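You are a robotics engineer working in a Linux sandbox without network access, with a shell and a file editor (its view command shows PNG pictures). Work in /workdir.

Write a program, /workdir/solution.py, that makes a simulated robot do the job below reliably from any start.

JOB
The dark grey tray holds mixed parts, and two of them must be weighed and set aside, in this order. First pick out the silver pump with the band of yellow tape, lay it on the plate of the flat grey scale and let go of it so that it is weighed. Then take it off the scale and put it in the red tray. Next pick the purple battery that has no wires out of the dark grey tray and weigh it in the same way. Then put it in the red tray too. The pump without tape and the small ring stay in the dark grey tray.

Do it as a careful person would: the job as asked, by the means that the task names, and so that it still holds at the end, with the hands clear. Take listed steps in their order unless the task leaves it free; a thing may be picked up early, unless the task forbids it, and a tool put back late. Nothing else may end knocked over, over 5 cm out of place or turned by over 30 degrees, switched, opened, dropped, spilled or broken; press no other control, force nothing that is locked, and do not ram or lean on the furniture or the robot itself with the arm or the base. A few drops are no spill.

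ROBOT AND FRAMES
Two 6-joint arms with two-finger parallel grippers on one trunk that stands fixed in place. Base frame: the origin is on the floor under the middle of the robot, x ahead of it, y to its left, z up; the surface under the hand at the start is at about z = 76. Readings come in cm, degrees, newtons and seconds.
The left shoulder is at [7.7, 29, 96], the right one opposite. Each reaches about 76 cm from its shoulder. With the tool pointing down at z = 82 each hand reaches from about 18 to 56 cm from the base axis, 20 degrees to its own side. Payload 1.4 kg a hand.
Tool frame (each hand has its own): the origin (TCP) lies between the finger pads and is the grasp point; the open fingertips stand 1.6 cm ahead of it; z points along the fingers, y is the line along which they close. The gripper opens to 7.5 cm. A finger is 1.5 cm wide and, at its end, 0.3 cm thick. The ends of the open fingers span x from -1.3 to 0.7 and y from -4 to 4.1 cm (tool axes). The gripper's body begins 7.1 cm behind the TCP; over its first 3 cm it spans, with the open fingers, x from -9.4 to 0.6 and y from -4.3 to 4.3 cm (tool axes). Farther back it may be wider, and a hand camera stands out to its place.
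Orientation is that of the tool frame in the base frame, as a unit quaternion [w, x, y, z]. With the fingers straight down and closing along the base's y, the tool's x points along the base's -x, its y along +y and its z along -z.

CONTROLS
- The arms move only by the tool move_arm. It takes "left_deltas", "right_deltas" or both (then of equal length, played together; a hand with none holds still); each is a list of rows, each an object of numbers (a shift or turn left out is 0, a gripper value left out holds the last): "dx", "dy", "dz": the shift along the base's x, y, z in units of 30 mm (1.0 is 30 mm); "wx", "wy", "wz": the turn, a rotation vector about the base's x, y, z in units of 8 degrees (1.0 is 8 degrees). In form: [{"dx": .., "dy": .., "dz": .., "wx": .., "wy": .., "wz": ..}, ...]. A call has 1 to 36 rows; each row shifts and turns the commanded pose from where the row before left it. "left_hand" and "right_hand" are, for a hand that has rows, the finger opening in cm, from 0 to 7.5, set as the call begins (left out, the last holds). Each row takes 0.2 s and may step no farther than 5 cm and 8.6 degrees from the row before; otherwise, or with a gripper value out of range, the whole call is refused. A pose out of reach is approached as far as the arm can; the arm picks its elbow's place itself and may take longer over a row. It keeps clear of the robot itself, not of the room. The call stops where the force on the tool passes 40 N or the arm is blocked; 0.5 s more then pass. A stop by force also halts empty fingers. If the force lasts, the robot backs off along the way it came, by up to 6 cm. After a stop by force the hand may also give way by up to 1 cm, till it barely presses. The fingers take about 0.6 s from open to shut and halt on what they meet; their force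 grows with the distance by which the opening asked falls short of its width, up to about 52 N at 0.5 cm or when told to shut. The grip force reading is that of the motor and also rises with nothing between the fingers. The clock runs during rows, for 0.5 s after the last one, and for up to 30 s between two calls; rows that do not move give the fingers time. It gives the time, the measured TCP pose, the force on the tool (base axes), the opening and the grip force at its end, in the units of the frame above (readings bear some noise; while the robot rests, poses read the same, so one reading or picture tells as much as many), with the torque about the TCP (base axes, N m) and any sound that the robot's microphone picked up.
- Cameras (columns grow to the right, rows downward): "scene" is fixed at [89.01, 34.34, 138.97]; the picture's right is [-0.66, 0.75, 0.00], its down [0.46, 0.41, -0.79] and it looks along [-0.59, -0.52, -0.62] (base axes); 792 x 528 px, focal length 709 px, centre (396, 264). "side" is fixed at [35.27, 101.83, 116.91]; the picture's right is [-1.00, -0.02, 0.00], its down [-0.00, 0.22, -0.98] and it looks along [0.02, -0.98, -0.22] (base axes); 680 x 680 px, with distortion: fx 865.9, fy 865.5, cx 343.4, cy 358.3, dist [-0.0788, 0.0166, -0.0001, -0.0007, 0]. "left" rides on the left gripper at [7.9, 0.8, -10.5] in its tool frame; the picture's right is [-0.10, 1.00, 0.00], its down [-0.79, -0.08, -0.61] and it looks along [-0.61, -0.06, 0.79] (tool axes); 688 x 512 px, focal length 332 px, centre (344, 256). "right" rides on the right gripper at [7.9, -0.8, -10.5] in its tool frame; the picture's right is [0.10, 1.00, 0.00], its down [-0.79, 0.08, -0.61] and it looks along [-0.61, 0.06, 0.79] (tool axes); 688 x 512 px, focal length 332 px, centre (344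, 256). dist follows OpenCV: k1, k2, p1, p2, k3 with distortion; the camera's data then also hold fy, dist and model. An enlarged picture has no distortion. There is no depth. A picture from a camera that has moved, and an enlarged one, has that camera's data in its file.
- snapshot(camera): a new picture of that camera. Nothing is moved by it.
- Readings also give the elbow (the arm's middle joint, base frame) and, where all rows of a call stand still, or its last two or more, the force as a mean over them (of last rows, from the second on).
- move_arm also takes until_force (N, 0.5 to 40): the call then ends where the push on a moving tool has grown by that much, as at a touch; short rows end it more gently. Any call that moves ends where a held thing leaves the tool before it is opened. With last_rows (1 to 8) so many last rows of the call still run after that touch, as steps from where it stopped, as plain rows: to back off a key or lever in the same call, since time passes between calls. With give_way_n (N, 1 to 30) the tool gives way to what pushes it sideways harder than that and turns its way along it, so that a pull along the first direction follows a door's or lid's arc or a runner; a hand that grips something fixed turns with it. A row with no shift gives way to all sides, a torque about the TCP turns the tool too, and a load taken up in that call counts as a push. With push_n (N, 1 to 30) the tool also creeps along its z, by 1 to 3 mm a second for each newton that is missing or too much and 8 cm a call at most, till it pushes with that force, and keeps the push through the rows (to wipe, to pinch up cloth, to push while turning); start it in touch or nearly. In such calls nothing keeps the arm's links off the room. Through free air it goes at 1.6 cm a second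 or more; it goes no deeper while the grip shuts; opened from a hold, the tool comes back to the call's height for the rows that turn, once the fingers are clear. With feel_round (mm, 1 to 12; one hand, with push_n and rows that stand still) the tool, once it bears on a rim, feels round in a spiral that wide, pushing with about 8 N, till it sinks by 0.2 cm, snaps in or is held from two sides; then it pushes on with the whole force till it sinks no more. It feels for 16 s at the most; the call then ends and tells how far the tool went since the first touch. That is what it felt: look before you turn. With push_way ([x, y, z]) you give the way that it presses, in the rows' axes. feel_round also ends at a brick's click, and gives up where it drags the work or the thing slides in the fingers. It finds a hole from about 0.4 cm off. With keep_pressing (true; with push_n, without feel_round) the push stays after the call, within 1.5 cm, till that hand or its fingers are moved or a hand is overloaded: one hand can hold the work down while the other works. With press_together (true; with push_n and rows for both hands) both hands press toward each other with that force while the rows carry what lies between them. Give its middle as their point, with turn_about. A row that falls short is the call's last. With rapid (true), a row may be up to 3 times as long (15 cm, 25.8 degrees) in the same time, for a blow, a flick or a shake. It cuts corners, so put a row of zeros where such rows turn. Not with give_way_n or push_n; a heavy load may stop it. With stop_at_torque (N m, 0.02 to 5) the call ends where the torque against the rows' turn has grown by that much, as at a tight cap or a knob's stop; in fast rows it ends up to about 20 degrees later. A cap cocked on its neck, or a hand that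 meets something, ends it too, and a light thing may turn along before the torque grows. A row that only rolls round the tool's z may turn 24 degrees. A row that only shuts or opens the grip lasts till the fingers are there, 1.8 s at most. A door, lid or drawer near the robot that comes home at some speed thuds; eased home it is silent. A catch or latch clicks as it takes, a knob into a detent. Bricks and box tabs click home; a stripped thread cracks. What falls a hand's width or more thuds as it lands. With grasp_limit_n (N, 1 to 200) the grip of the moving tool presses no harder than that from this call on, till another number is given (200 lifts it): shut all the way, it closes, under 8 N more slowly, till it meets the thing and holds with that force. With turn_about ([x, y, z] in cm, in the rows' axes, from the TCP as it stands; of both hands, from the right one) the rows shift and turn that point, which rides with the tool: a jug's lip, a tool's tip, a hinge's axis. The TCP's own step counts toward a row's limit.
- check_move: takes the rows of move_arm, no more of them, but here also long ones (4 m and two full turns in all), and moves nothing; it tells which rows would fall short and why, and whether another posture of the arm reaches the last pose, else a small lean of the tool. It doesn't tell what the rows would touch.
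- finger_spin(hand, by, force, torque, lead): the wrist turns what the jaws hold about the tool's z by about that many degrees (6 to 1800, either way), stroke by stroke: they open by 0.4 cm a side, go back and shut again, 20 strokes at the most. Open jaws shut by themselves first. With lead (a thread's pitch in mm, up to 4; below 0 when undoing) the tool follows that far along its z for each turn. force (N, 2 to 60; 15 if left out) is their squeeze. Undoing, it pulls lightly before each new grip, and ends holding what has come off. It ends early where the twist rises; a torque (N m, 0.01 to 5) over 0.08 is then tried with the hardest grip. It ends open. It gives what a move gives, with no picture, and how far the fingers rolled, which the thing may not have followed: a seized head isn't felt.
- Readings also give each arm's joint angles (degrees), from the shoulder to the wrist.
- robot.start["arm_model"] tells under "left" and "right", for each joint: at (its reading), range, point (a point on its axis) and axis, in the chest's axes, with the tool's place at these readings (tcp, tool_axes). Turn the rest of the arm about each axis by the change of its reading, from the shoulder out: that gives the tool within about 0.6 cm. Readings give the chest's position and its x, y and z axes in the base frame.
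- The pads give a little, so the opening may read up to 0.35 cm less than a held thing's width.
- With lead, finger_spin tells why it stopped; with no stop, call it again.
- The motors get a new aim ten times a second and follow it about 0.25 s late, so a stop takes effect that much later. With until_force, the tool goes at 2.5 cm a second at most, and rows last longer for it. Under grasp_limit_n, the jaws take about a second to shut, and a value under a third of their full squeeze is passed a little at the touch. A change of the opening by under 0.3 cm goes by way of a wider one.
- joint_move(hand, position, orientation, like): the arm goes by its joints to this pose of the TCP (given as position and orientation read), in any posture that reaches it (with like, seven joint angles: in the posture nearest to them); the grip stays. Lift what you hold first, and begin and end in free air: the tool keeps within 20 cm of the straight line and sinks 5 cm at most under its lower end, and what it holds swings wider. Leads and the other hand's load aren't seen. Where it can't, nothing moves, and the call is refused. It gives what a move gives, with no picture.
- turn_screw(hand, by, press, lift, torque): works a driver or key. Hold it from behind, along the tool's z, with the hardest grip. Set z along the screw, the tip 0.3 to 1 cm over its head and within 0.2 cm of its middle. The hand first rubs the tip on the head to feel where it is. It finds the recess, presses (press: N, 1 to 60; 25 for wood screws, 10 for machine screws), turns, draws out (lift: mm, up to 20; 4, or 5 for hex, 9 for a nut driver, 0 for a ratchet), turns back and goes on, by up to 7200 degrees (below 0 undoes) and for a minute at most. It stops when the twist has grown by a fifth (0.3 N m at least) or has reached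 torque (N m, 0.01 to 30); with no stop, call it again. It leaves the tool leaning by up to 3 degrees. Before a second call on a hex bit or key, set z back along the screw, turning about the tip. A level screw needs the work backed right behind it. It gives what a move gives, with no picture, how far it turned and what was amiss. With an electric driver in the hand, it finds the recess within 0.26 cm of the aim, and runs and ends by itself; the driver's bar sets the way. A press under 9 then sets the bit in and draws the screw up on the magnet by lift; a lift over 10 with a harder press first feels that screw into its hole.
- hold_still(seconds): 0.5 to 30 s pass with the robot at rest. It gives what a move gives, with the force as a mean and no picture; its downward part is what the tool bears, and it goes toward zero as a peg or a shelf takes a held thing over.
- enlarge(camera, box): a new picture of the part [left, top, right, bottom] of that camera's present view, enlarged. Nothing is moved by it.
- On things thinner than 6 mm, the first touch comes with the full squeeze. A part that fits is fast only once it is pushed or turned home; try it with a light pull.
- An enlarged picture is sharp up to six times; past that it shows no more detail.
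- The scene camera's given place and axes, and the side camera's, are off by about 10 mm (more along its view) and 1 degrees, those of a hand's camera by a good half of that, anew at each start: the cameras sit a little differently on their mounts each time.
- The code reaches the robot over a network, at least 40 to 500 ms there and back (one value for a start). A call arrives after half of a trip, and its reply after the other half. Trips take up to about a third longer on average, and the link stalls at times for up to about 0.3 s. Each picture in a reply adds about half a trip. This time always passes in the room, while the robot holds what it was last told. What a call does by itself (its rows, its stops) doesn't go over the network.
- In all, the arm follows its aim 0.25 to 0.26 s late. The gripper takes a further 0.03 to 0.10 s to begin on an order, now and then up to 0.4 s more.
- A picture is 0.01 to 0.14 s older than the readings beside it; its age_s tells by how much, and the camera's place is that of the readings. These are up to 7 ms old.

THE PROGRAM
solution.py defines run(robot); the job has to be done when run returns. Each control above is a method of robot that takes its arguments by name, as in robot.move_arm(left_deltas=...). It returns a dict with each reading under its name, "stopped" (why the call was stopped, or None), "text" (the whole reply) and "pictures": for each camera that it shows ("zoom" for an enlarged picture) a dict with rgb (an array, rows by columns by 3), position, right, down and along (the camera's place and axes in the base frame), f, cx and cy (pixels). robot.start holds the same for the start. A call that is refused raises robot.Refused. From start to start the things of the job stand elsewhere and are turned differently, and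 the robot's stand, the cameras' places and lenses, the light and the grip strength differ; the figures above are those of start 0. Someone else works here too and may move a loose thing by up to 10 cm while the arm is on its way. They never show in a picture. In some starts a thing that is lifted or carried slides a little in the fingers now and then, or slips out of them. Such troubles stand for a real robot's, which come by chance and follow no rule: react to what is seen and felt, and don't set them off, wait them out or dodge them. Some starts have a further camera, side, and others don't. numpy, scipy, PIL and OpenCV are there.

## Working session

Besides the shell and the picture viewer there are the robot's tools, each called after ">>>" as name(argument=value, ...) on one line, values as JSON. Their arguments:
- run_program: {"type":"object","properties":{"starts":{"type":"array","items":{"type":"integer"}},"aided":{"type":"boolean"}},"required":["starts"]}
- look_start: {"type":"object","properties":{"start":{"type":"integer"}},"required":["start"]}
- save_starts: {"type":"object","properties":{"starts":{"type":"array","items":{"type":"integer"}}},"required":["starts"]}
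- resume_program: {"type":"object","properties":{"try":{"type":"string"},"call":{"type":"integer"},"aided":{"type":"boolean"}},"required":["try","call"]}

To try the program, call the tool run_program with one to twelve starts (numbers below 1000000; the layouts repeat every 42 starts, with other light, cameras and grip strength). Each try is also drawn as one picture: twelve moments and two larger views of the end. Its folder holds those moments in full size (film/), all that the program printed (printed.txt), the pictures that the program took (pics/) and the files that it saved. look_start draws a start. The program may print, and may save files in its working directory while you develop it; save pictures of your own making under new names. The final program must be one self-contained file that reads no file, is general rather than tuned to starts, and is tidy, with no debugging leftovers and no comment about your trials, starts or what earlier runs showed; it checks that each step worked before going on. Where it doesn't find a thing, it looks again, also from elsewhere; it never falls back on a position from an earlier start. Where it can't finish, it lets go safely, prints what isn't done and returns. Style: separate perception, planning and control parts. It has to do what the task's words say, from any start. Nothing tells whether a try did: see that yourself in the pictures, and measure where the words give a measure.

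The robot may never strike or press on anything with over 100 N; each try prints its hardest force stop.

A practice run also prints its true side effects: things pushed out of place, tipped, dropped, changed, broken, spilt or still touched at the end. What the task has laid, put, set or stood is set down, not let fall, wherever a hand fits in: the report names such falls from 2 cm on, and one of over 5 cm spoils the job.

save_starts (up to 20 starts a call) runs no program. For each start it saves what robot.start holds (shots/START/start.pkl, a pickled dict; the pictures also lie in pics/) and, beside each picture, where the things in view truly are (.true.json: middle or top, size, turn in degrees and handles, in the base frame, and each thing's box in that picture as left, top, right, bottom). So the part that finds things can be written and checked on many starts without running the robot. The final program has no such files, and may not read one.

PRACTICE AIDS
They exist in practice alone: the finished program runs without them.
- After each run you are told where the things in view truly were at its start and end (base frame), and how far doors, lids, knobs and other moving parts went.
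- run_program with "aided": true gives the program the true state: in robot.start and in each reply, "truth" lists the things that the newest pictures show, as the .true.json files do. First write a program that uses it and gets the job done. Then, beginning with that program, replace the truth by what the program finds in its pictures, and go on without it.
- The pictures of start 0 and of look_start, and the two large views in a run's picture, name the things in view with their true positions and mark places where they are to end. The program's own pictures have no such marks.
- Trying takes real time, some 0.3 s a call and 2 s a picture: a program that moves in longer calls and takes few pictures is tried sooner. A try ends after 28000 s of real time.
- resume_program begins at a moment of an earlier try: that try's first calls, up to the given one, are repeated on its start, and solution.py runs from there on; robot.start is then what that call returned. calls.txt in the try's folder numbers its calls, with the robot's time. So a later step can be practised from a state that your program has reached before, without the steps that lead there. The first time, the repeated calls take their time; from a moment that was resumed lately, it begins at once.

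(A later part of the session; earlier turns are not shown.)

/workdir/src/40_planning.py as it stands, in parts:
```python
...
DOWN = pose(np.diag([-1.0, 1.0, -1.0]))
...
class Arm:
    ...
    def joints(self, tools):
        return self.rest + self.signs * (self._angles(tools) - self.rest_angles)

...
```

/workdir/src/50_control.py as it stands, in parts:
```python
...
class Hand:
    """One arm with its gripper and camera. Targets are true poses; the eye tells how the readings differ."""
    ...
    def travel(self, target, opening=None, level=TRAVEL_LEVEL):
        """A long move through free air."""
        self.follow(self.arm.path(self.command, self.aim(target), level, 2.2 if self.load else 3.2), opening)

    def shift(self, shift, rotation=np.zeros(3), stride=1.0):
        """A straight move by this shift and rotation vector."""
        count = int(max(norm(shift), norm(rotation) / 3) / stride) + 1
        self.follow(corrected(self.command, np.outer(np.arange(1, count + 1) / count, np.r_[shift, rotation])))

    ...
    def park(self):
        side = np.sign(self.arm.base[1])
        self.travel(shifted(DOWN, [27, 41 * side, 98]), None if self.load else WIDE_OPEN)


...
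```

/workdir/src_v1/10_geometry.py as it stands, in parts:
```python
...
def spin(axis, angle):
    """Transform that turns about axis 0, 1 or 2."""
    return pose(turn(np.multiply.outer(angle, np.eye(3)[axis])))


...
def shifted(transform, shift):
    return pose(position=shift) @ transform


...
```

```bash
cd /workdir; cat src/10_geometry.py; cat src/devlog.py; cat dev/seg.sh; cat dev/ed.py; ls runs | tail -12
```

```text
"""Weighs the taped pump and then the bare battery, and sets each aside in the red tray.

Perception fits known shapes to the edges and colours in the hand cameras' pictures. Each fit also tells
how far the hand truly is from where its motors say. Planning chooses the hand, the grasp and the spot to
lay the part on, by reach and clearance. Control moves in short, checked steps and starts a step anew
when a part has been moved or has slipped. Lengths are in cm and angles in degrees.
"""
from collections import namedtuple
from functools import cached_property

import cv2
import numpy as np
from numpy.linalg import inv, norm
from scipy.spatial import cKDTree
from scipy.spatial.transform import Rotation

# ======================================================================================================
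# Geometry
# ======================================================================================================

UP = np.array([0.0, 0.0, 1.0])


def turn(vector):
    """Rotation matrix (or a stack of them) for a rotation vector."""
    vector = np.asarray(vector, float)
    return Rotation.from_rotvec(vector.reshape(-1, 3), degrees=True).as_matrix().reshape(vector.shape + (3,))


def turn_vector(matrix):
    return Rotation.from_matrix(matrix.reshape(-1, 3, 3)).as_rotvec(degrees=True).reshape(matrix.shape[:-1])


def unit(vector):
    return vector / np.maximum(norm(vector, axis=-1, keepdims=True), 1e-9)


def ramp(value, low, high):
    return np.clip((value - low) / (high - low), 0, 1)


def grid(*axes):
    """All combinations of the given values, one to a row."""
    return np.stack(np.meshgrid(*axes, indexing='ij'), -1).reshape(-1, len(axes)).astype(float)


def pose(rotation=np.eye(3), position=(0, 0, 0)):
    """Homogeneous transform (or a stack of them)."""
    rotation, position = np.asarray(rotation, float), np.asarray(position, float)
    result = np.zeros(np.broadcast_shapes(rotation.shape[:-2], position.shape[:-1]) + (4, 4))
    result[..., :3, :3], result[..., :3, 3], result[..., 3, 3] = rotation, position, 1
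    return result


def spin(axis, angle):
    """Transform that turns about axis 0, 1 or 2."""
    return pose(turn(np.multiply.outer(angle, np.eye(3)[axis])))


def flat_pose(x, y, z, yaw):
    return pose(position=np.stack(np.broadcast_arrays(x, y, z), -1)) @ spin(2, yaw)


def levelled(transform, z):
    """The pose at height z with the same heading, but neither pitch nor roll."""
    return flat_pose(*transform[:2, 3], z, np.degrees(np.arctan2(transform[1, 0], transform[0, 0])))


def shifted(transform, shift):
    return pose(position=shift) @ transform


def corrected(transform, error):
    """The transform shifted by error[:3] and turned about its own origin by error[3:], in base axes."""
    return pose(turn(error[..., 3:]) @ transform[..., :3, :3], transform[..., :3, 3] + error[..., :3])


def difference(target, start):
    """The shift and the turn that take one pose to another, as `corrected` uses them."""
    rotation = target[..., :3, :3] @ np.swapaxes(start[..., :3, :3], -1, -2)
    return np.concatenate([target[..., :3, 3] - start[..., :3, 3], turn_vector(rotation)], -1)


def apart(one, other):
    """Distance and angle between two poses."""
    change = difference(one, other)
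    return norm(change[:3]), norm(change[3:])


def apply(transform, points):
    return points @ np.swapaxes(transform[..., :3, :3], -1, -2) + transform[..., None, :3, 3]


def trace(corners, step):
    """An outline: evenly spaced points along a polyline, each followed by its direction."""
    corners = np.asarray(corners, float)
    run = np.r_[0, np.cumsum(norm(np.diff(corners, axis=0), axis=1))]
    count = max(2, int(run[-1] / step))
    at = (np.arange(count) + 0.5) * run[-1] / count
    piece = np.searchsorted(run, at) - 1
    along = unit(corners[piece + 1] - corners[piece])
    return np.c_[corners[piece] + along * (at - run[piece])[:, None], along]


def rounded_box(half, radius, z, step=0.5, grow=0.0):
    """Counterclockwise outline of a level rectangle with round corners."""
    corners = [[sx * (half[0] - radius) + (radius + grow) * np.cos(angle),
                sy * (half[1] - radius) + (radius + grow) * np.sin(angle), z]
               for k, (sx, sy) in enumerate([(1, 1), (-1, 1), (-1, -1), (1, -1)])
               for angle in np.radians(90 * k + np.linspace(0, 90, 7))]
    return trace(corners + corners[:1], step)


def facing(outline, eye):
    """How squarely the wall under each point of a counterclockwise outline faces the eye."""
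    return (unit(eye - outline[:, :3]) * np.cross(outline[:, 3:], UP)).sum(1)


def signed_distance(*beyond):
    """Signed distance to a solid, from how far a point lies beyond its faces in square directions."""
    beyond = np.stack(np.broadcast_arrays(*beyond))
    return np.sqrt((np.maximum(beyond, 0) ** 2).sum(0)) + np.minimum(beyond.max(0), 0)




# ---- development log ----
import pickle as _pk, time as _tm, traceback as _tb
_L = open('log.txt', 'w')
_S = dict(t=0, truth={}, n=0, shots=[], calls=[], last=None)
np.set_printoptions(precision=2, suppress=True, linewidth=220)
def _log(*a):
    print('%6.1f' % _S['t'], *a, file=_L, flush=True)
def _yaw(T): return np.degrees(np.arctan2(T[1, 0], T[0, 0]))
def _p(T): return '(%.2f %.2f %.2f y%.1f p%.1f)' % (*T[:3, 3], _yaw(T), np.degrees(np.arcsin(np.clip(T[2, 0], -1, 1))))
_N = {'dark grey tray': 'pump tray', 'red tray': 'reject tray', 'scale': 'bench scale', 'taped pump': 'yellow-taped pump', 'bare battery': 'bare battery cell'}
def _true(o):
    t = _S['truth'].get(_N.get(o.name))
    if o is Bench: return Bench.place
    if not t: return None
    if isinstance(o, Part): return flat_pose(*t['centre'], t['yaw']) @ flat_pose(-1.29 if o.nozzle else 0, 0, 0, 0)
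    return flat_pose(*t['centre'][:2], BENCH_Z, t['yaw'] + 90)
def _cmp(o, holder=None, local=None):
    T = _true(o)
    if T is None: return ''
    if isinstance(o, Part):
        H = _true(holder)
        if H is None: return ''
        if H[:3, 0] @ holder.place[:3, 0] < 0: H = H @ spin(2, 180)
        return 'TRUE ' + _p(inv(H) @ T)
    return 'TRUE ' + _p(T)
class _R:
    def __init__(s, r): s.r = r; s.start = r.start; s.Refused = r.Refused; s._t(r.start)
    def _t(s, rep):
        _S['t'] = rep.get('t', _S['t']); _S['last'] = rep
        for t in rep.get('truth') or []: _S['truth'][t['name']] = t
    def __getattr__(s, n):
        def f(**k):
            rep = getattr(s.r, n)(**k); _S['n'] += 1; s._t(rep)
            if rep.get('stopped') or 'sound' in rep.get('text', '') or 'short' in rep.get('text', ''): _log('#%d' % _S['n'], n, 'TEXT', rep['text'][:300].replace('\n', ' | '))
            return rep
        return f
def _wrap(cls, name, after):
    o = getattr(cls, name)
    def f(self, *a, **k):
        t0 = _tm.process_time(); pre = _state(self, a) if cls is Eye else None; _F.clear() if cls is Eye else None
        r = o(self, *a, **k)
        after(self, a, r, _tm.process_time() - t0)
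        if pre: _S['calls'].append((name, pre, _state(self, a), _S['n'], dict(_S['truth'])))
        return r
    setattr(cls, name, f)
def _obj(o):
    if isinstance(o, Picture): return ('pic', o.k, np.packbits(o.hidden))
    if isinstance(o, Part): return ('part', o.name, _obj(o.holder), None if o.local is None else o.local.copy())
    if isinstance(o, (Tray, Scale)) or o is Bench: return ('fix', o.name, o.place)
    if isinstance(o, list): return [_obj(x) for x in o]
    return o
def _state(e, a): return dict(eye={k: _obj(v) for k, v in e.__dict__.items()}, args=[_obj(x) for x in a])
_pi = Picture.__init__
def _pinit(self, shot):
    _pi(self, shot); self.k = len(_S['shots'])
    _S['shots'].append({**shot, 'rgb': cv2.imencode('.png', shot['rgb'])[1]})
Picture.__init__ = _pinit
_F = []
_fit = fit
def fit(*a, **k):
    r = _fit(*a, **k); _F.append('%.0f/%.0f/%.0f' % (100 * r.support, 100 * r.tint, 100 * r.shown)); return r
_wrap(Eye, 'calibrate', lambda s, a, r, t: _log('calibrate', r, _F, difference(s.mount, s.reported_mount)))
for _n in ('track', 'detect'):
    _wrap(Eye, _n, lambda s, a, r, t, _n=_n: _log(' ', _n, 'pic%d' % a[0].k, a[1].name, r, ' '.join(_F), *((_p(a[1].place), _cmp(a[1]), 'err', s.error) if r else ()), '%.1fs' % t))
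_wrap(Eye, 'track_part', lambda s, a, r, t: _log('  track_part', 'pic%d' % a[0].k, r, ' '.join(_F), _p(a[1].local), _cmp(a[1], a[1].holder)))
_wrap(Eye, 'detect_part', lambda s, a, r, t: _log('  detect_part', 'pic%d' % a[0].k, a[1].name, ' '.join(_F), *[(x[0].name, _p(x[1]), _cmp(a[1], x[0])) for x in r], '%.1fs' % t))
_wrap(Eye, 'held_part', lambda s, a, r, t: _log('  held_part', 'pic%d' % a[0].k, ' '.join(_F), 'KEPT' if r is a[2] else _p(a[2] @ inv(r))))
_wrap(Eye, 'clutter', lambda s, a, r, t: _log('  clutter', len(r)))
def _ori(T):
    R = T[:3, :3] @ DOWN[:3, :3]; y, r, p = Rotation.from_matrix(R).as_euler('ZXY', degrees=True); return '[%.2f %.2f %.2f yaw%.1f roll%.1f pitch%.1f]' % (*T[:3, 3], y, r, -p)
_wrap(Planner, 'grasp', lambda s, a, r, t: _log('PLAN grasp', a[0].name, '->', a[1].name, r and (r.hand.name, _ori(r.approach), 'open %.2f' % r.opening, r.hand.arm.joints(a[0].place @ r.approach)), '%.1fs' % t))
_wrap(Planner, 'laying', lambda s, a, r, t: _log('PLAN laying', a[2].name, None if r is None else (_p(r), _ori(a[2].place @ r @ a[0].hold), a[0].arm.joints(a[2].place @ r @ a[0].hold)), '%.1fs' % t))
_wrap(Hand, 'follow', lambda s, a, r, t: _log('#%d' % _S['n'], s.name[0], len(a[0]), _ori(s.place), 'lag', difference(s.read, s.command), 'w%.2f' % s.width, 'g%.0f' % _S['last'][s.name + '_gripper_force'], 'F', np.round(_S['last'][s.name + '_wrist_force'])))
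def _enter(cls, name):
    o = getattr(cls, name)
    def f(self, *a, **k):
        _log('>', name, *[x.name if hasattr(x, 'name') else _ori(x) if getattr(x, 'shape', 0) == (4, 4) else x for x in a if not isinstance(x, Picture)])
        return o(self, *a, **k)
    setattr(cls, name, f)
_wrap(Planner, 'escape', lambda s, a, r, t: _log('PLAN escape', r))
for _n in ('deliver', 'pick', 'lay', 'locate', 'find', 'look_at', 'put_back', 'rests_on'): _enter(Job, _n)
for _n in ('touch_down', 'nudge', 'park'): _enter(Hand, _n)
def _watch(s, a, r, t):
    if 'truth' in s.robot.start:
        s.robot.snapshot(camera=s.name)
        _log('   WATCH', r, *[(n[:6], _S['truth'][n]['centre'], _S['truth'][n]['yaw']) for n in ('yellow-taped pump', 'bare battery cell', 'bare pump') if n in _S['truth']])
for _n in ('set_fingers', 'rise', 'touch_down', 'slide'): _wrap(Hand, _n, _watch)
_si = Setback.__init__
def _sinit(s, *a): _si(s, *a); _log('SETBACK', *a)
Setback.__init__ = _sinit
_run = run
def run(robot):
    try:
        _run(_R(robot))
    except Exception:
        _log(_tb.format_exc()); raise
    finally:
        _log('END'); _pk.dump(dict(shots=_S['shots'], calls=_S['calls']), open('log.pkl', 'wb'))
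#!/bin/bash
# seg.sh run from_regex to_regex
awk -v a="$2" -v b="$3" '$0~a&&!d{p=1} p{print} p&&$0~b{p=0;d=1}' /workdir/runs/$1/log.txt | sed -E "s/\('yellow'/(Y/; s/\('bare b'/(B/; s/\('bare p'/(P/; s/dark grey tray/dark/; s/ p-?0\.0\)/)/g; s/ 76\.00//g; s/ +/ /g" | cut -c1-${4:-190}
def sub(path, old, new, n=1):
    path='/workdir/'+path
    s=open(path).read(); assert s.count(old)==n,(path,old,s.count(old)); open(path,'w').write(s.replace(old,new))
G='src/10_geometry.py'; S='src/20_shapes.py'; P='src/30_perception.py'; L='src/40_planning.py'; C='src/50_control.py'; D='src/devlog.py'
007_start3
007_start7
008_start10
009_start10
010_start1
010_start12
010_start16
010_start21
010_start4
010_start5
010_start7
010_start8
```

```bash
cd /workdir/dev; ./seg.sh 010_start5 "PLAN grasp bare battery -> red" "> lay bare battery red" | cut -c1-260
```

```text
 291.6 PLAN grasp bare battery -> red tray ('right', '[-0.46 0.00 0.98 yaw-0.0 roll0.0 pitch25.0]', 'open 2.94', array([21.15, 59.86, 57.88, 37.37, 87.46, -5.46])) 0.2s
 297.4 #171 r 4 [57.28 -9.74 81.72 yaw27.2 roll0.0 pitch25.0] lag [-0.33 -0.02 -2.72 0.03 -0.01 0. ] w2.99 g0 F [2. 1. 0.]
 297.4 track pic49 scale True 99/95/62 (58.29 -5.67 y-1.7) TRUE (58.00 -5.00 y0.0) err [ 0. 0. 0.21 -2.29 -3.31 0. ] 0.5s
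 297.4 track_part pic49 True 100/100/100 (0.07 -3.72 2.52 y28.6) TRUE (0.10 -3.80 2.50 y-151.0)
 297.4 > nudge [57.83 -9.60 81.94 yaw26.9 roll0.0 pitch25.0]
 300.2 #173 r 1 [57.97 -9.47 82.00 yaw27.2 roll-0.1 pitch25.8] lag [-0.19 0.11 -2.67 0.27 -0.72 0.2 ] w2.99 g0 F [-8. -2. -0.]
 300.2 track pic50 scale True 99/96/58 (58.29 -5.68 y-1.7) TRUE (58.00 -5.00 y0.0) err [ 0. 0. 0.21 -2.27 -3.35 0. ] 0.6s
 300.2 track_part pic50 True 96/99/100 (0.04 -3.74 2.52 y28.8) TRUE (0.10 -3.80 2.50 y-151.0)
 300.2 > nudge [57.81 -9.63 81.34 yaw27.1 roll0.0 pitch25.0]
 302.9 #175 r 1 [57.88 -9.61 81.38 yaw27.0 roll-0.1 pitch24.9] lag [-0.12 0.13 -2.63 0.13 -0.6 0.17] w2.99 g0 F [-6. -1. 0.]
 302.9 track pic51 scale True 98/95/56 (58.31 -5.69 y-1.8) TRUE (58.00 -5.00 y0.0) err [ 0. 0. 0.21 -2.25 -3.35 0. ] 0.5s
 302.9 track_part pic51 True 100/100/100 (0.04 -3.73 2.52 y29.0) TRUE (0.10 -3.80 2.50 y-151.0)
 302.9 > touch_down [57.82 -9.63 79.50 yaw27.2 roll-0.0 pitch25.0]
 302.9 > nudge [57.82 -9.63 79.60 yaw27.2 roll-0.0 pitch25.0]
 305.8 #177 r 2 [57.93 -9.56 80.07 yaw27.1 roll-0.1 pitch25.3] lag [-0.02 0.2 -2.16 0.21 -0.91 0.02] w2.99 g0 F [-1. -0. 2.]
 307.1 #178 r 1 [57.87 -9.62 79.53 yaw27.0 roll-0.1 pitch25.0] lag [-0.08 0.14 -2.35 0.03 -0.58 -0.11] w2.99 g0 F [-1. -0. 2.]
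 308.3 #179 r 1 [57.87 -9.58 79.47 yaw27.0 roll0.0 pitch25.1] lag [-0.08 0.18 -2.06 0.17 -0.67 -0.09] w2.99 g0 F [3. 1. 4.]
 309.6 #180 r 1 [57.87 -9.59 79.46 yaw27.0 roll0.0 pitch25.1] lag [-0.08 0.17 -1.72 0.17 -0.67 -0.09] w2.99 g0 F [4. 3. 4.]
 310.9 #181 r 1 [57.87 -9.59 79.44 yaw27.0 roll0.0 pitch25.1] lag [-0.08 0.17 -1.39 0.17 -0.67 -0.09] w2.99 g0 F [4. 1. 7.]
 312.2 #182 r 1 [57.87 -9.59 79.43 yaw27.0 roll0.0 pitch25.1] lag [-0.08 0.17 -1.05 0.17 -0.67 -0.09] w2.99 g0 F [4. 2. 8.]
 313.5 #183 r 1 [57.86 -9.59 79.41 yaw27.0 roll0.0 pitch25.1] lag [-0.09 0.17 -0.72 0.17 -0.67 -0.09] w2.99 g0 F [5. 3. 9.]
 314.8 #184 r 1 [57.87 -9.59 79.40 yaw27.0 roll0.0 pitch25.1] lag [-0.08 0.17 -0.38 0.17 -0.67 -0.09] w2.99 g0 F [-0. 0. 10.]
 316.1 #185 r 1 [57.88 -9.59 79.38 yaw26.9 roll0.0 pitch25.2] lag [-0.07 0.17 -0.05 0.22 -0.77 -0.21] w2.99 g0 F [-2. 0. 10.]
 317.3 #186 r 1 [58.06 -9.56 79.37 yaw27.0 roll0.0 pitch25.6] lag [ 0.11 0.2 0.29 0.39 -1.1 -0.08] w2.99 g0 F [-4. -1. 11.]
 317.3 WATCH -0.12970075989819918 (Y, [56.2, -31.6, 77.5], -31.0) (B, [58.2, -8.8, 78.5], -151.0) (P, [49.3, 12.8, 77.5], 2.0)
 320.6 #188 r 5 [58.50 -9.37 79.34 yaw27.2 roll0.0 pitch26.9] lag [ 0.55 0.39 0.26 1.02 -2.29 -0.04] w1.31 g35 F [2. 0. 9.]
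 320.6 WATCH None (Y, [56.2, -31.6, 77.5], -31.0) (B, [58.3, -8.8, 78.5], -151.0) (P, [49.3, 12.8, 77.5], 2.0)
 320.6 PLAN escape [0. 0. 0.]
 320.6 WATCH None (Y, [56.2, -31.6, 77.5], -31.0) (B, [58.3, -8.8, 78.5], -151.0) (P, [49.3, 12.8, 77.5], 2.0)
 324.0 #191 r 6 [57.15 -9.96 80.25 yaw26.8 roll0.5 pitch23.1] lag [-0.8 -0.2 -4.61 -0.3 1.38 -0.12] w1.31 g35 F [ 0. 1. -1.]
 324.0 WATCH None (Y, [56.2, -31.6, 77.5], -31.0) (B, [56.9, -9.5, 79.2], -151.0) (P, [49.3, 12.8, 77.5], 2.0)
 324.0 held_part pic52 96/92/100 96/92/100 (-0.42 0.02 -0.13 y0.2 p-1.2)
 327.7 #194 r 5 [57.35 -9.89 84.42 yaw26.9 roll0.5 pitch23.1] lag [-0.6 -0.13 -4.62 -0.32 1.37 -0.01] w1.31 g34 F [ 1. 1. -2.]
 327.7 > lay bare battery red tray
```

```bash
cd /workdir/dev; grep -n "^ *[0-9.]* #" ../runs/010_start5/log.txt | awk '$2>255 && $2<298' | cut -c1-200; grep -n TEXT ../runs/010_start5/log.txt | cut -c1-400; ls ../runs/010_start5; sed -n 150,172p ../runs/010_start5/calls.txt | cut -c1-300
```

```text
248: 255.9 #144 r 3 [57.06 -9.77 81.88 yaw27.0 roll-0.4 pitch34.4] lag [-0.51 -0.05 -4.16 -0.93  0.99  0.43] w1.31 g32 F [ 5.  2. -1.]
253: 259.8 #147 r 2 [57.14 -9.65 81.37 yaw27.3 roll0.0 pitch35.6] lag [-0.16  0.06 -2.94 -0.26 -0.3   0.26] w1.31 g31 F [3. 2. 1.]
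254: 261.1 #148 r 1 [57.15 -9.66 81.25 yaw27.3 roll0.0 pitch35.6] lag [-0.15  0.05 -2.71 -0.26 -0.3   0.26] w1.31 g32 F [1. 1. 1.]
255: 262.4 #149 r 1 [57.22 -9.65 81.14 yaw27.3 roll-0.1 pitch35.9] lag [-0.08  0.06 -2.47 -0.17 -0.65  0.25] w1.31 g32 F [-1.  1.  1.]
256: 263.7 #150 r 1 [57.13 -9.65 80.75 yaw27.3 roll-0.1 pitch35.8] lag [-0.17  0.06 -2.51 -0.2  -0.54  0.26] w1.31 g31 F [ 0. -0.  2.]
257: 265.0 #151 r 1 [57.15 -9.65 80.45 yaw27.3 roll-0.1 pitch35.8] lag [-0.15  0.06 -2.46 -0.2  -0.54  0.26] w1.31 g32 F [ 1. -0.  1.]
258: 266.2 #152 r 1 [57.23 -9.63 80.06 yaw27.3 roll-0.1 pitch35.9] lag [-0.07  0.08 -2.5  -0.17 -0.65  0.25] w1.31 g31 F [ 0. -0.  2.]
259: 267.5 #153 r 1 [57.27 -9.62 79.80 yaw27.3 roll0.0 pitch35.9] lag [-0.03  0.09 -2.41 -0.07 -0.62  0.28] w1.31 g32 F [ 0. -0.  2.]
260: 268.8 #154 r 1 [57.31 -9.63 79.79 yaw27.3 roll-0.0 pitch36.0] lag [ 0.01  0.08 -2.07 -0.04 -0.73  0.27] w1.31 g31 F [ 0. -0.  4.]
261: 270.1 #155 r 1 [57.36 -9.60 79.75 yaw27.3 roll-0.1 pitch36.3] lag [ 0.06  0.11 -1.76  0.02 -0.98  0.27] w1.30 g31 F [-4. -0.  6.]
262: 271.4 #156 r 1 [57.45 -9.58 79.77 yaw27.3 roll-0.1 pitch36.4] lag [ 0.15  0.13 -1.39  0.04 -1.08  0.26] w1.30 g31 F [-2. -1.  5.]
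264: 274.3 #158 r 5 [57.44 -9.61 79.25 yaw27.4 roll0.0 pitch36.9] lag [ 0.14  0.1  -1.91  0.38 -1.52  0.32] w1.98 g0 F [-2. -1.  4.]
266: 277.1 #160 r 5 [57.39 -9.39 79.31 yaw27.3 roll0.7 pitch37.0] lag [ 0.09  0.32 -1.85  0.97 -1.23  0.15] w4.47 g0 F [-4. -1.  4.]
268: 279.8 #162 r 5 [56.69 -9.81 82.29 yaw27.2 roll0.9 pitch34.7] lag [-0.62 -0.07 -4.21  0.1   0.87  0.26] w4.48 g0 F [ 0.  1. -1.]
274: 282.1 #164 r 3 [50.69 -9.44 89.17 yaw24.9 roll0.3 pitch18.8] lag [-0.37 -0.08 -4.22 -0.26  1.2   0.06] w7.49 g0 F [-2. -2. -3.]
284: 291.6 #169 r 1 [50.54 -9.53 89.75 yaw25.1 roll0.3 pitch19.5] lag [-0.21 -0.08 -3.65  0.05  0.6   0.08] w7.49 g0 F [6. 2. 1.]
289: 297.4 #171 r 4 [57.28 -9.74 81.72 yaw27.2 roll0.0 pitch25.0] lag [-0.33 -0.02 -2.72  0.03 -0.01  0.  ] w2.99 g0 F [2. 1. 0.]
237: 243.8 #137 move_arm TEXT t: 243.8 | left_position: [27.32, 40.94, 97.8] | left_orientation: [-0.021, -0.003, 1.0, -0.016] | left_wrist_force: [1.7, 1.6, 0.3] | left_torque: [-0.03, -0.01, 0.04] | left_gripper_width: 7.49 | left_gripper_force: 0.1 | left_joint angles: [-23.5, 4.2, 0.0, 101.1, 77.6, 89.3, -23.2] | left_elbow: [9.97, 31.73, 1
calls.txt
film
film.png
log.pkl
log.txt
pics
printed.txt
solution.py
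150 263.7 s move_arm
151 265.0 s move_arm
152 266.2 s move_arm
153 267.5 s move_arm
154 268.8 s move_arm
155 270.1 s move_arm
156 271.4 s move_arm
157 271.8 s snapshot
158 274.3 s move_arm
159 274.6 s snapshot
160 277.1 s move_arm
161 277.5 s snapshot
162 279.8 s move_arm
163 280.1 s snapshot
164 282.1 s move_arm
165 282.4 s snapshot
166 288.7 s hold_still
167 289.1 s snapshot
168 290.0 s snapshot
169 291.6 s move_arm
170 291.9 s snapshot
171 297.4 s move_arm
172 297.8 s snapshot
```

```bash
cd /workdir/dev; sed -n 222,250p ../runs/010_start5/log.txt | sed -E "s/ +/ /g" | cut -c1-230; grep -h "TEXT" ../runs/0*/log.txt | wc -l; cat ../runs/010_start5/printed.txt | head
```

```text
 227.3 > nudge [54.53 9.64 79.98 yaw88.8 roll-15.0 pitch35.2]
 230.6 #127 r 3 [54.52 9.46 80.08 yaw88.3 roll-14.6 pitch35.0] lag [-0.28 -0.01 0.39 -0.04 0.46 -0.12] w2.36 g0 F [-7. -4. 0.]
 230.6 track pic40 dark grey tray True 92/68/72 (50.04 11.29 76.00 y-2.2 p0.0) TRUE (49.70 12.00 76.00 y-1.0 p0.0) err [ 0. 0. 0.24 -0.77 -4.21 0. ] 0.7s
 230.6 track_part pic40 True 82/83/29 (5.43 -0.00 1.02 y90.6 p0.2) TRUE (5.50 -0.10 1.00 y-89.0 p0.0)
 230.6 > touch_down [55.04 9.76 78.14 yaw88.4 roll-15.0 pitch35.2]
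 230.6 > nudge [55.01 9.76 78.24 yaw88.4 roll-15.0 pitch35.2]
 233.8 #129 r 2 [55.33 9.97 78.33 yaw88.7 roll-15.8 pitch35.8] lag [ 0.04 0.2 0.48 0.63 -0.34 0.3 ] w2.36 g0 F [-4. -3. 1.]
 235.1 #130 r 1 [55.37 9.99 78.30 yaw88.6 roll-15.8 pitch35.8] lag [-0.02 0.22 0.8 0.58 -0.41 0.19] w2.36 g0 F [-4. -3. 1.]
 236.4 #131 r 1 [55.51 10.10 78.29 yaw88.7 roll-15.7 pitch35.7] lag [ 0.03 0.33 1.14 0.55 -0.27 0.31] w2.36 g0 F [-1. -0. 3.]
 237.7 #132 r 1 [55.49 10.10 78.29 yaw88.5 roll-15.8 pitch36.0] lag [ 0.01 0.33 0.8 0.74 -0.4 0.2 ] w2.36 g0 F [1. 1. 1.]
 237.7 WATCH 0.15285376389310557 ('yellow', [56.2, -31.6, 77.5], -31.0) ('bare b', [55.3, 11.8, 77.0], -89.0) ('bare p', [49.2, 12.8, 77.5], 2.0)
 240.7 #134 r 5 [55.80 10.33 78.38 yaw88.7 roll-16.4 pitch36.3] lag [ 0.32 0.56 0.89 1.07 -0.97 0.4 ] w1.31 g32 F [2. 2. 2.]
 240.7 WATCH None ('yellow', [56.2, -31.6, 77.5], -31.0) ('bare b', [55.9, 12.0, 77.0], -89.0) ('bare p', [49.3, 12.8, 77.5], 2.0)
 240.7 PLAN escape [0. 0. 0.]
 240.7 WATCH None ('yellow', [56.2, -31.6, 77.5], -31.0) ('bare b', [55.9, 12.0, 77.0], -89.0) ('bare p', [49.3, 12.8, 77.5], 2.0)
 243.8 #137 move_arm TEXT t: 243.8 | left_position: [27.32, 40.94, 97.8] | left_orientation: [-0.021, -0.003, 1.0, -0.016] | left_wrist_force: [1.7, 1.6, 0.3] | left_torque: [-0.03, -0.01, 0.04] | left_gripper_width: 7.49 | left_g
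 243.8 #137 r 7 [55.39 10.02 82.57 yaw88.7 roll-16.2 pitch36.1] lag [-0.09 0.25 -2.4 0.9 -0.79 0.35] w1.31 g32 F [-4. -2. 2.]
 243.8 WATCH None ('yellow', [56.2, -31.6, 77.5], -31.0) ('bare b', [55.4, 11.6, 80.1], -89.0) ('bare p', [49.3, 12.8, 77.5], 2.0)
 243.8 held_part pic41 68/66/100 71/69/100 (-0.52 0.01 -0.12 y1.3 p4.4)
 247.4 #140 r 3 [54.89 9.54 83.67 yaw88.8 roll-15.4 pitch35.4] lag [-0.59 -0.23 -3.36 0.19 0.05 0.38] w1.31 g32 F [-0. -1. -0.]
 247.4 > lay bare battery scale
 247.4 PLAN laying scale ('(-0.60 -3.60 2.52 y30.0 p0.0)', '[56.94 -9.63 79.88 yaw26.9 roll-0.1 pitch30.6]', array([21.39, 52.55, 72.69, 24.23, 87.27, -4.82])) 0.6s
 251.8 #141 r 14 [56.28 -9.64 80.53 yaw27.5 roll-0.0 pitch29.5] lag [-0.66 -0.01 -4.05 -0.41 1.05 0.65] w1.31 g31 F [ 7. 3. -1.]
 251.8 held_part pic42 84/85/100 84/86/100 (-0.01 0.01 -0.16 y0.2 p-3.9)
 251.8 track pic43 scale True 97/95/69 (58.32 -5.78 76.00 y-1.7 p0.0) TRUE (58.00 -5.00 76.00 y0.0 p0.0) err [ 0. 0. 0.21 -2.26 -3.25 0. ] 0.5s
 251.8 > nudge [56.91 -9.74 81.99 yaw26.8 roll0.0 pitch34.5]
 255.9 #144 r 3 [57.06 -9.77 81.88 yaw27.0 roll-0.4 pitch34.4] lag [-0.51 -0.05 -4.16 -0.93 0.99 0.43] w1.31 g32 F [ 5. 2. -1.]
 255.9 held_part pic44 72/76/100 72/76/100 (0.17 0.01 -0.05 y-0.2 p0.4)
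 255.9 track pic45 scale True 98/94/60 (58.31 -5.70 76.00 y-1.3 p0.0) TRUE (58.00 -5.00 76.00 y0.0 p0.0) err [ 0. 0. 0.29 -2.41 -3.38 0. ] 0.5s
3
Trying anew with the bare battery: the red tray is not where it was
```

```bash
cd /workdir; cp solution.py /tmp/solution_keep.py; cat > solution.py <<'EOF'
import numpy as np
def run(robot):
    print(robot.start.get('text'))
    rows=[dict(dx=-0.02,dy=-0.0,dz=0.33)]*7
    print(robot.check_move(right_deltas=rows)['text'])
    r=robot.move_arm(right_deltas=rows+[dict(dx=0)])
    print(r['text']); print({k:v for k,v in r.items() if k not in ('text','pictures')})
EOF
grep -h "TEXT" runs/0*/log.txt | cut -c1-60; grep -l TEXT runs/0*/log.txt
```

```text
 122.0 #77 move_arm TEXT t: 122.0 | left_position: [27.0, 41
  62.8 #34 move_arm TEXT t: 62.8 | left_position: [24.45, 32
 243.8 #137 move_arm TEXT t: 243.8 | left_position: [27.32, 
runs/007_start0/log.txt
runs/010_start12/log.txt
runs/010_start5/log.txt
```

>>> resume_program(try="010_start5", call=136)

```text
start 5: the program ran to its end; ended at 238 s after 2 calls; force stops 0; side effects: pump was pushed out of place; cell is still touched; picture: runs/011_start5/film.png
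truly, at the start (base frame, cm): yellow-taped pump middle [50.0, 9.5, 77.5], turned -4.0 degrees; bench scale pan top [59.8, -5.0, 77.8], turned -90.0 degrees; reject tray middle [56.8, -29.0, 78.0], turned 61.0 degrees; bare battery cell middle [55.4, 11.9, 77.0], turned -89.0 degrees; bench scale tare button middle [49.4, -10.5, 77.9], slid to -0.0 (shut 0.0, open 0.2); bench scale middle [58.0, -5.0, 76.9], turned -90.0 degrees; tester vent valve middle [62.6, 46.3, 80.9], turned to 0.0 degrees (shut 0.0, open 90.0); tester run button middle [62.6, 51.7, 80.2], slid to -0.0 (shut 0.0, open 0.3); pump tray middle [50.0, 12.0, 78.0], turned -90.0 degrees; bare pump middle [49.4, 14.6, 77.5], turned 0.0 degrees
truly, at the end (base frame, cm): yellow-taped pump middle [56.2, -31.6, 77.5], turned -30.0 degrees; bench scale pan top [59.8, -5.0, 77.8], turned -90.0 degrees; reject tray middle [56.8, -29.0, 78.0], turned 61.0 degrees; bare battery cell middle [55.0, 11.4, 82.5], turned -89.0 degrees; pump tray middle [49.7, 12.0, 78.0], turned -91.0 degrees; spare bottle collar middle [55.4, 16.0, 77.1], turned -91.0 degrees; bare pump middle [49.3, 11.6, 77.5], turned 15.0 degrees; charger power switch middle [62.6, 25.0, 80.5], turned to 0.0 degrees (shut 0.0, open 90.0); bench scale middle [58.0, -5.0, 76.9], turned -90.0 degrees; black cell lead middle [74.2, 5.6, 76.3]; red cell lead middle [75.6, 9.2, 76.4]; bench scale tare button middle [49.4, -10.5, 77.9], slid to -0.0 (shut 0.0, open 0.2); laid-out set's battery cell middle [74.9, 1.5, 76.7], turned 90.0 degrees; black motor lead middle [77.9, 10.9, 76.9]; laid-out set's switch panel middle [78.5, 15.0, 76.4], turned 0.0 degrees; red motor lead middle [79.3, 10.9, 76.9]
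truly, parts that move: bench scale tare button slides from 0 (shut) to 2 (open) mm: -0 at the start, -0 to -0 on the way, -0 at the end; tester vent valve turns from 0 (shut) to 90 (open) degrees: 0 at the start, 0 to 0 on the way, 0 at the end; tester run button slides from 0 (shut) to 3 (open) mm: -0 at the start, -0 to -0 on the way, -0 at the end; charger power switch turns from 0 (shut) to 90 (open) degrees: 0 at the start, 0 to 0 on the way, 0 at the end; green start button slides from 0 (shut) to 3 (open) mm: -0 at the start, -0 to -0 on the way, -0 at the end; charger contact slide slides from 0 (shut) to 16 (open) mm: 16 at the start, 16 to 16 on the way, 16 at the end; line mains switch turns from 0 (shut) to 90 (open) degrees: 90 at the start, 90 to 90 on the way, 90 at the end
taken
right hand would fall short: row 7 (row 7: the arm is stretched; short by 1.1 cm and 0.0 degrees; no clear posture reaches the last pose from here; it does with the tool turned by [1.0, -12.0, -9.0] degrees about the base axes)
t: 238.2
left_position: [27.31, 41.02, 97.81]
left_orientation: [-0.02, 0.0, 1.0, -0.015]
left_wrist_force: [1.9, 0.0, -0.5]
left_torque: [-0.01, -0.03, 0.02]
left_gripper_width: 7.49
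left_gripper_force: 0.0
left_joint angles: [-23.6, 4.2, 0.0, 101.2, 77.4, 89.3, -23.6]
left_elbow: [9.57, 31.61, 122.42]
right_position: [54.62, 9.46, 83.86]
right_orientation: [-0.281, 0.683, -0.658, -0.149]
right_wrist_force: [-1.9, -1.1, -1.6]
right_torque: [0.01, -0.04, -0.06]
right_gripper_width: 1.28
right_gripper_force: 31.6
right_joint angles: [36.3, 77.3, 0.0, 17.0, 54.9, 68.3, -49.8]
right_elbow: [28.19, -13.51, 101.5]
right joints allow a turn about the tool's z of: [0.0, -10.0]
chest position: [0.01, -0.02, 95.98]
chest axes: [[1.0, 0.0, 0.0], [0.0, 1.0, 0.0], [0.0, 0.0, 1.0]]
{'stopped': None, 't': 238.2, 'left_position': [27.31, 41.02, 97.81], 'left_orientation': [-0.02, 0.0, 1.0, -0.015], 'left_wrist_force': [1.9, 0.0, -0.5], 'left_torque': [-0.01, -0.03, 0.02], 'left_gripper_width': 7.49, 'left_gripper_force': 0.0, 'left_joint angles': [-23.6, 4.2, 0.0, 101.2, 77.4, 89.3, -23.6], 'left_elbow': [9.57, 31.61, 122.42], 'right_position': [54.62, 9.46, 83.86], 'right_orientation': [-0.281, 0.683, -0.658, -0.149], 'right_wrist_force': [-1.9, -1.1, -1.6], 'right_torque': [0.01, -0.04, -0.06], 'right_gripper_width': 1.28, 'right_gripper_force': 31.6, 'right_joint angles': [36.3, 77.3, 0.0, 17.0, 54.9, 68.3, -49.8], 'right_elbow': [28.19, -13.51, 101.5], "right joints allow a turn about the tool's z of": [0.0, -10.0], 'chest position': [0.01, -0.02, 95.98], 'chest axes': [[1.0, 0.0, 0.0], [0.0, 1.0, 0.0], [0.0, 0.0, 1.0]]}
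```

```bash
cd /workdir; cat > solution.py <<'EOF'
import numpy as np
def show(r):
    print([l for l in r['text'].split('\n') if not l.startswith(('left_','chest','right_t','right_g','right_e','right_o'))])
def run(robot):
    rows=[dict(dz=0.36)]*7
    print(robot.check_move(right_deltas=rows)['text'])
    show(robot.move_arm(right_deltas=rows+[dict(dx=0)]))
    show(robot.move_arm(right_deltas=[dict(dz=0.33)]*3))
    show(robot.move_arm(right_deltas=[dict(dx=-0.33)]*5))
    show(robot.move_arm(right_deltas=[dict(dx=0.33)]*10))
    show(robot.move_arm(right_deltas=[dict(dx=-0.33)]*10))
EOF
```

```text
(no output)
```

>>> resume_program(try="010_start5", call=136)

```text
start 5: the program ran to its end; ended at 246 s after 6 calls; force stops 0; side effects: pump was pushed out of place; cell is still touched; picture: runs/012_start5/film.png
truly, at the start (base frame, cm): yellow-taped pump middle [50.0, 9.5, 77.5], turned -4.0 degrees; bench scale pan top [59.8, -5.0, 77.8], turned -90.0 degrees; reject tray middle [56.8, -29.0, 78.0], turned 61.0 degrees; bare battery cell middle [55.4, 11.9, 77.0], turned -89.0 degrees; bench scale tare button middle [49.4, -10.5, 77.9], slid to -0.0 (shut 0.0, open 0.2); bench scale middle [58.0, -5.0, 76.9], turned -90.0 degrees; tester vent valve middle [62.6, 46.3, 80.9], turned to 0.0 degrees (shut 0.0, open 90.0); tester run button middle [62.6, 51.7, 80.2], slid to -0.0 (shut 0.0, open 0.3); pump tray middle [50.0, 12.0, 78.0], turned -90.0 degrees; bare pump middle [49.4, 14.6, 77.5], turned 0.0 degrees
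truly, at the end (base frame, cm): yellow-taped pump middle [56.2, -31.6, 77.5], turned -30.0 degrees; bench scale pan top [59.8, -5.0, 77.8], turned -90.0 degrees; reject tray middle [56.8, -29.0, 78.0], turned 61.0 degrees; bare battery cell middle [45.5, 10.7, 81.4], turned -89.0 degrees; bare pump middle [49.3, 11.6, 77.5], turned 15.0 degrees; pump tray middle [49.7, 12.0, 78.0], turned -91.0 degrees; spare bottle collar middle [55.4, 16.0, 77.1], turned -91.0 degrees; bench scale middle [58.0, -5.0, 76.9], turned -90.0 degrees; bench scale tare button middle [49.4, -10.5, 77.9], slid to -0.0 (shut 0.0, open 0.2); charger power switch middle [62.6, 25.0, 80.5], turned to 0.0 degrees (shut 0.0, open 90.0); black cell lead middle [74.2, 5.6, 76.3]; red cell lead middle [75.6, 9.2, 76.4]; laid-out set's battery cell middle [74.9, 1.5, 76.7], turned 90.0 degrees; black motor lead middle [77.9, 10.9, 76.9]; charger contact slide middle [69.0, 33.6, 81.4], slid to 1.6 (shut 0.0, open 1.6); laid-out set's switch panel middle [78.5, 15.0, 76.4], turned 0.0 degrees
truly, parts that move: bench scale tare button slides from 0 (shut) to 2 (open) mm: -0 at the start, -0 to -0 on the way, -0 at the end; tester vent valve turns from 0 (shut) to 90 (open) degrees: 0 at the start, 0 to 0 on the way, 0 at the end; tester run button slides from 0 (shut) to 3 (open) mm: -0 at the start, -0 to -0 on the way, -0 at the end; charger power switch turns from 0 (shut) to 90 (open) degrees: 0 at the start, 0 to 0 on the way, 0 at the end; charger contact slide slides from 0 (shut) to 16 (open) mm: 16 at the start, 16 to 16 on the way, 16 at the end
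right hand would fall short: row 5, 7 (row 5: the arm is stretched; short by 1.1 cm and 0.0 degrees; no clear posture reaches the last pose from here; it does with the tool turned by [1.0, -12.0, -9.0] degrees about the base axes)
['t: 237.7', 'right_position: [55.14, 9.78, 81.63]', 'right_wrist_force: [-4.0, -1.3, 1.3]', 'right_joint angles: [36.2, 79.8, 0.0, 17.1, 51.7, 68.3, -49.8]', 'right hand out of reach, approached as far as the arm can: row 5 (row 5: the arm is stretched; short by 1.1 cm and 0.0 degrees)', "right joints allow a turn about the tool's z of: [0.0, 0.0]"]
['t: 239.1', 'right_position: [55.17, 9.79, 84.38]', 'right_wrist_force: [-2.6, -2.2, 2.3]', 'right_joint angles: [36.2, 77.7, 0.0, 15.7, 54.0, 68.3, -49.8]', 'right hand out of reach, approached as far as the arm can: row 3 (row 3: the arm is stretched; short by 1.1 cm and 0.0 degrees)', "right joints allow a turn about the tool's z of: [0.0, 0.0]"]
['t: 241.0', 'right_position: [50.11, 9.25, 82.47]', 'right_wrist_force: [12.0, 8.8, -0.9]', 'right_joint angles: [39.0, 58.1, 0.0, 57.8, 33.0, 69.7, -47.3]', "right joints allow a turn about the tool's z of: [170.0, -70.0]"]
['t: 243.1', 'right_position: [55.39, 10.03, 84.76]', 'right_wrist_force: [-2.3, -1.3, 1.9]', 'right_joint angles: [36.4, 77.1, 0.0, 16.4, 53.0, 68.9, -49.5]', 'right hand out of reach, approached as far as the arm can: row 6 (row 6: the arm is stretched; short by 1.0 cm and 0.0 degrees)', "right joints allow a turn about the tool's z of: [0.0, -60.0]"]
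['t: 246.0', 'right_position: [45.16, 9.19, 82.55]', 'right_wrist_force: [5.9, 5.4, -1.5]', 'right_joint angles: [42.6, 47.7, 0.0, 77.5, 22.3, 71.6, -44.0]', "right joints allow a turn about the tool's z of: [160.0, -70.0]"]
```

```bash
cd /workdir; cat dev/build.py; cat > /tmp/exp.py <<'EOF'

import pickle
def run(robot):
    h = Hand(robot, 'right'); Hand(robot, 'left').park()
    data = []
    def go(shift, n, tag):
        for _ in range(n):
            h.shift(np.array(shift, float))
            data.append((tag, h.arm.joints(h.command), h.arm.joints(h.read), h.command.copy(), h.read.copy()))
    for p, yaw, pitch in (((52, -5, 88), 80, 25), ((38, -8, 88), 10, 10)):
        h.travel(shifted(spin(2, yaw) @ spin(1, -pitch) @ DOWN, p))
        go([0, 0, -0.4], 5, 'down'); go([0, 0, 0.4], 9, 'up'); go([0, 0, -0.4], 8, 'down')
        go([0.4, 0, 0], 5, 'x+'); go([-0.4, 0, 0], 6, 'x-'); go([0, 0.3, 0], 4, 'y+'); go([0, -0.3, 0], 5, 'y-')
    pickle.dump(data, open('exp.pkl', 'wb'))
EOF
cat src/10_geometry.py src/20_shapes.py src/30_perception.py src/40_planning.py src/50_control.py /tmp/exp.py > solution.py
```

```text
import glob,sys
src=''.join(open(f).read() for f in sorted(glob.glob('/workdir/src/[0-9]*.py')))
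open('/workdir/dev/sol.py','w').write(src)
if len(sys.argv)>1:
    open('/workdir/solution.py','w').write(src+(open('/workdir/src/devlog.py').read() if sys.argv[1]=='dev' else ''))
```

>>> run_program(starts=[0,3], aided=true)

```text
start 0: the program ran to its end; ended at 99 s after 87 calls; force stops 0; side effects: none; picture: runs/013_start0/film.png
truly, at the start (base frame, cm): yellow-taped pump middle [45.0, 9.5, 77.5], turned -4.0 degrees; bench scale pan top [54.8, -5.0, 77.8], turned -90.0 degrees; reject tray middle [53.4, -25.7, 78.0], turned 158.0 degrees; bare battery cell middle [50.4, 11.9, 77.0], turned -89.0 degrees; bare pump middle [44.4, 14.6, 77.5], turned 0.0 degrees; bench scale tare button middle [44.4, -10.5, 77.9], slid to -0.0 (shut 0.0, open 0.2); pump tray middle [45.0, 12.0, 78.0], turned -90.0 degrees; spare bottle collar middle [50.6, 16.1, 77.1], turned -90.0 degrees; bench scale middle [53.0, -5.0, 76.9], turned -90.0 degrees; charger power switch middle [57.6, 25.0, 80.5], turned to 0.0 degrees (shut 0.0, open 90.0); charger contact slide middle [64.0, 33.6, 81.4], slid to 1.6 (shut 0.0, open 1.6)
truly, at the end (base frame, cm): yellow-taped pump middle [45.0, 9.5, 77.5], turned -4.0 degrees; bench scale pan top [54.8, -5.0, 77.8], turned -90.0 degrees; reject tray middle [53.4, -25.7, 78.0], turned 158.0 degrees; bare battery cell middle [50.4, 11.9, 77.0], turned -89.0 degrees; bench scale tare button middle [44.4, -10.5, 77.9], slid to -0.0 (shut 0.0, open 0.2); bench scale middle [53.0, -5.0, 76.9], turned -90.0 degrees; pump tray middle [45.0, 12.0, 78.0], turned -90.0 degrees; bare pump middle [44.4, 14.6, 77.5], turned 0.0 degrees; spare bottle collar middle [50.6, 16.1, 77.1], turned -90.0 degrees; intake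 tube middle [70.7, -10.7, 76.8]; laid-out set's intake weight middle [69.9, -15.8, 76.7], turned 90.0 degrees; laid-out set's battery cell middle [69.9, 1.5, 76.7], turned 90.0 degrees; tester vent valve middle [57.6, 46.3, 80.9], turned to 0.0 degrees (shut 0.0, open 90.0); laid-out set's bottle collar middle [71.7, -5.9, 77.4], turned 143.0 degrees; black cell lead middle [69.2, 5.6, 76.3]; tester run button middle [57.6, 51.7, 80.2], slid to -0.0 (shut 0.0, open 0.3)
truly, parts that move: bench scale tare button slides from 0 (shut) to 2 (open) mm: -0 at the start, -0 to -0 on the way, -0 at the end; charger power switch turns from 0 (shut) to 90 (open) degrees: 0 at the start, 0 to 0 on the way, 0 at the end; charger contact slide slides from 0 (shut) to 16 (open) mm: 16 at the start, 16 to 16 on the way, 16 at the end; tester vent valve turns from 0 (shut) to 90 (open) degrees: 0 at the start, 0 to 0 on the way, 0 at the end; tester run button slides from 0 (shut) to 3 (open) mm: -0 at the start, -0 to -0 on the way, -0 at the end

start 3: the program ran to its end; ended at 99 s after 87 calls; force stops 0; side effects: none; picture: runs/013_start3/film.png
truly, at the start (base frame, cm): yellow-taped pump middle [50.0, 9.5, 77.5], turned -4.0 degrees; bench scale pan top [59.8, -5.0, 77.8], turned -90.0 degrees; reject tray middle [49.5, -29.4, 78.0], turned 154.0 degrees; bare battery cell middle [55.4, 11.9, 77.0], turned -89.0 degrees; bench scale tare button middle [49.4, -10.5, 77.9], slid to -0.0 (shut 0.0, open 0.2); bench scale middle [58.0, -5.0, 76.9], turned -90.0 degrees; pump tray middle [50.0, 12.0, 78.0], turned -90.0 degrees; tester vent valve middle [62.6, 46.3, 80.9], turned to 0.0 degrees (shut 0.0, open 90.0); bare pump middle [49.4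, 14.6, 77.5], turned 0.0 degrees; tester run button middle [62.6, 51.7, 80.2], slid to -0.0 (shut 0.0, open 0.3); charger power switch middle [62.6, 25.0, 80.5], turned to 0.0 degrees (shut 0.0, open 90.0)
truly, at the end (base frame, cm): yellow-taped pump middle [50.0, 9.5, 77.5], turned -4.0 degrees; bench scale pan top [59.8, -5.0, 77.8], turned -90.0 degrees; reject tray middle [49.5, -29.4, 78.0], turned 154.0 degrees; bare battery cell middle [55.4, 11.9, 77.0], turned -89.0 degrees; bench scale tare button middle [49.4, -10.5, 77.9], slid to -0.0 (shut 0.0, open 0.2); bench scale middle [58.0, -5.0, 76.9], turned -90.0 degrees; pump tray middle [50.0, 12.0, 78.0], turned -90.0 degrees; bare pump middle [49.4, 14.6, 77.5], turned 0.0 degrees; laid-out set's intake weight middle [74.9, -15.8, 76.7], turned 90.0 degrees; intake tube middle [75.7, -10.7, 76.8]; tester vent valve middle [62.6, 46.3, 80.9], turned to 0.0 degrees (shut 0.0, open 90.0); laid-out set's battery cell middle [74.9, 1.5, 76.7], turned 90.0 degrees; laid-out set's bottle collar middle [76.7, -5.9, 77.4], turned 143.0 degrees; black cell lead middle [74.2, 5.6, 76.3]; tester run button middle [62.6, 51.7, 80.2], slid to -0.0 (shut 0.0, open 0.3); feed tube middle [78.4, -2.4, 77.6]
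truly, parts that move: bench scale tare button slides from 0 (shut) to 2 (open) mm: -0 at the start, -0 to -0 on the way, -0 at the end; tester vent valve turns from 0 (shut) to 90 (open) degrees: 0 at the start, 0 to 0 on the way, 0 at the end; tester run button slides from 0 (shut) to 3 (open) mm: -0 at the start, -0 to -0 on the way, -0 at the end; charger power switch turns from 0 (shut) to 90 (open) degrees: 0 at the start, 0 to 0 on the way, 0 at the end
```

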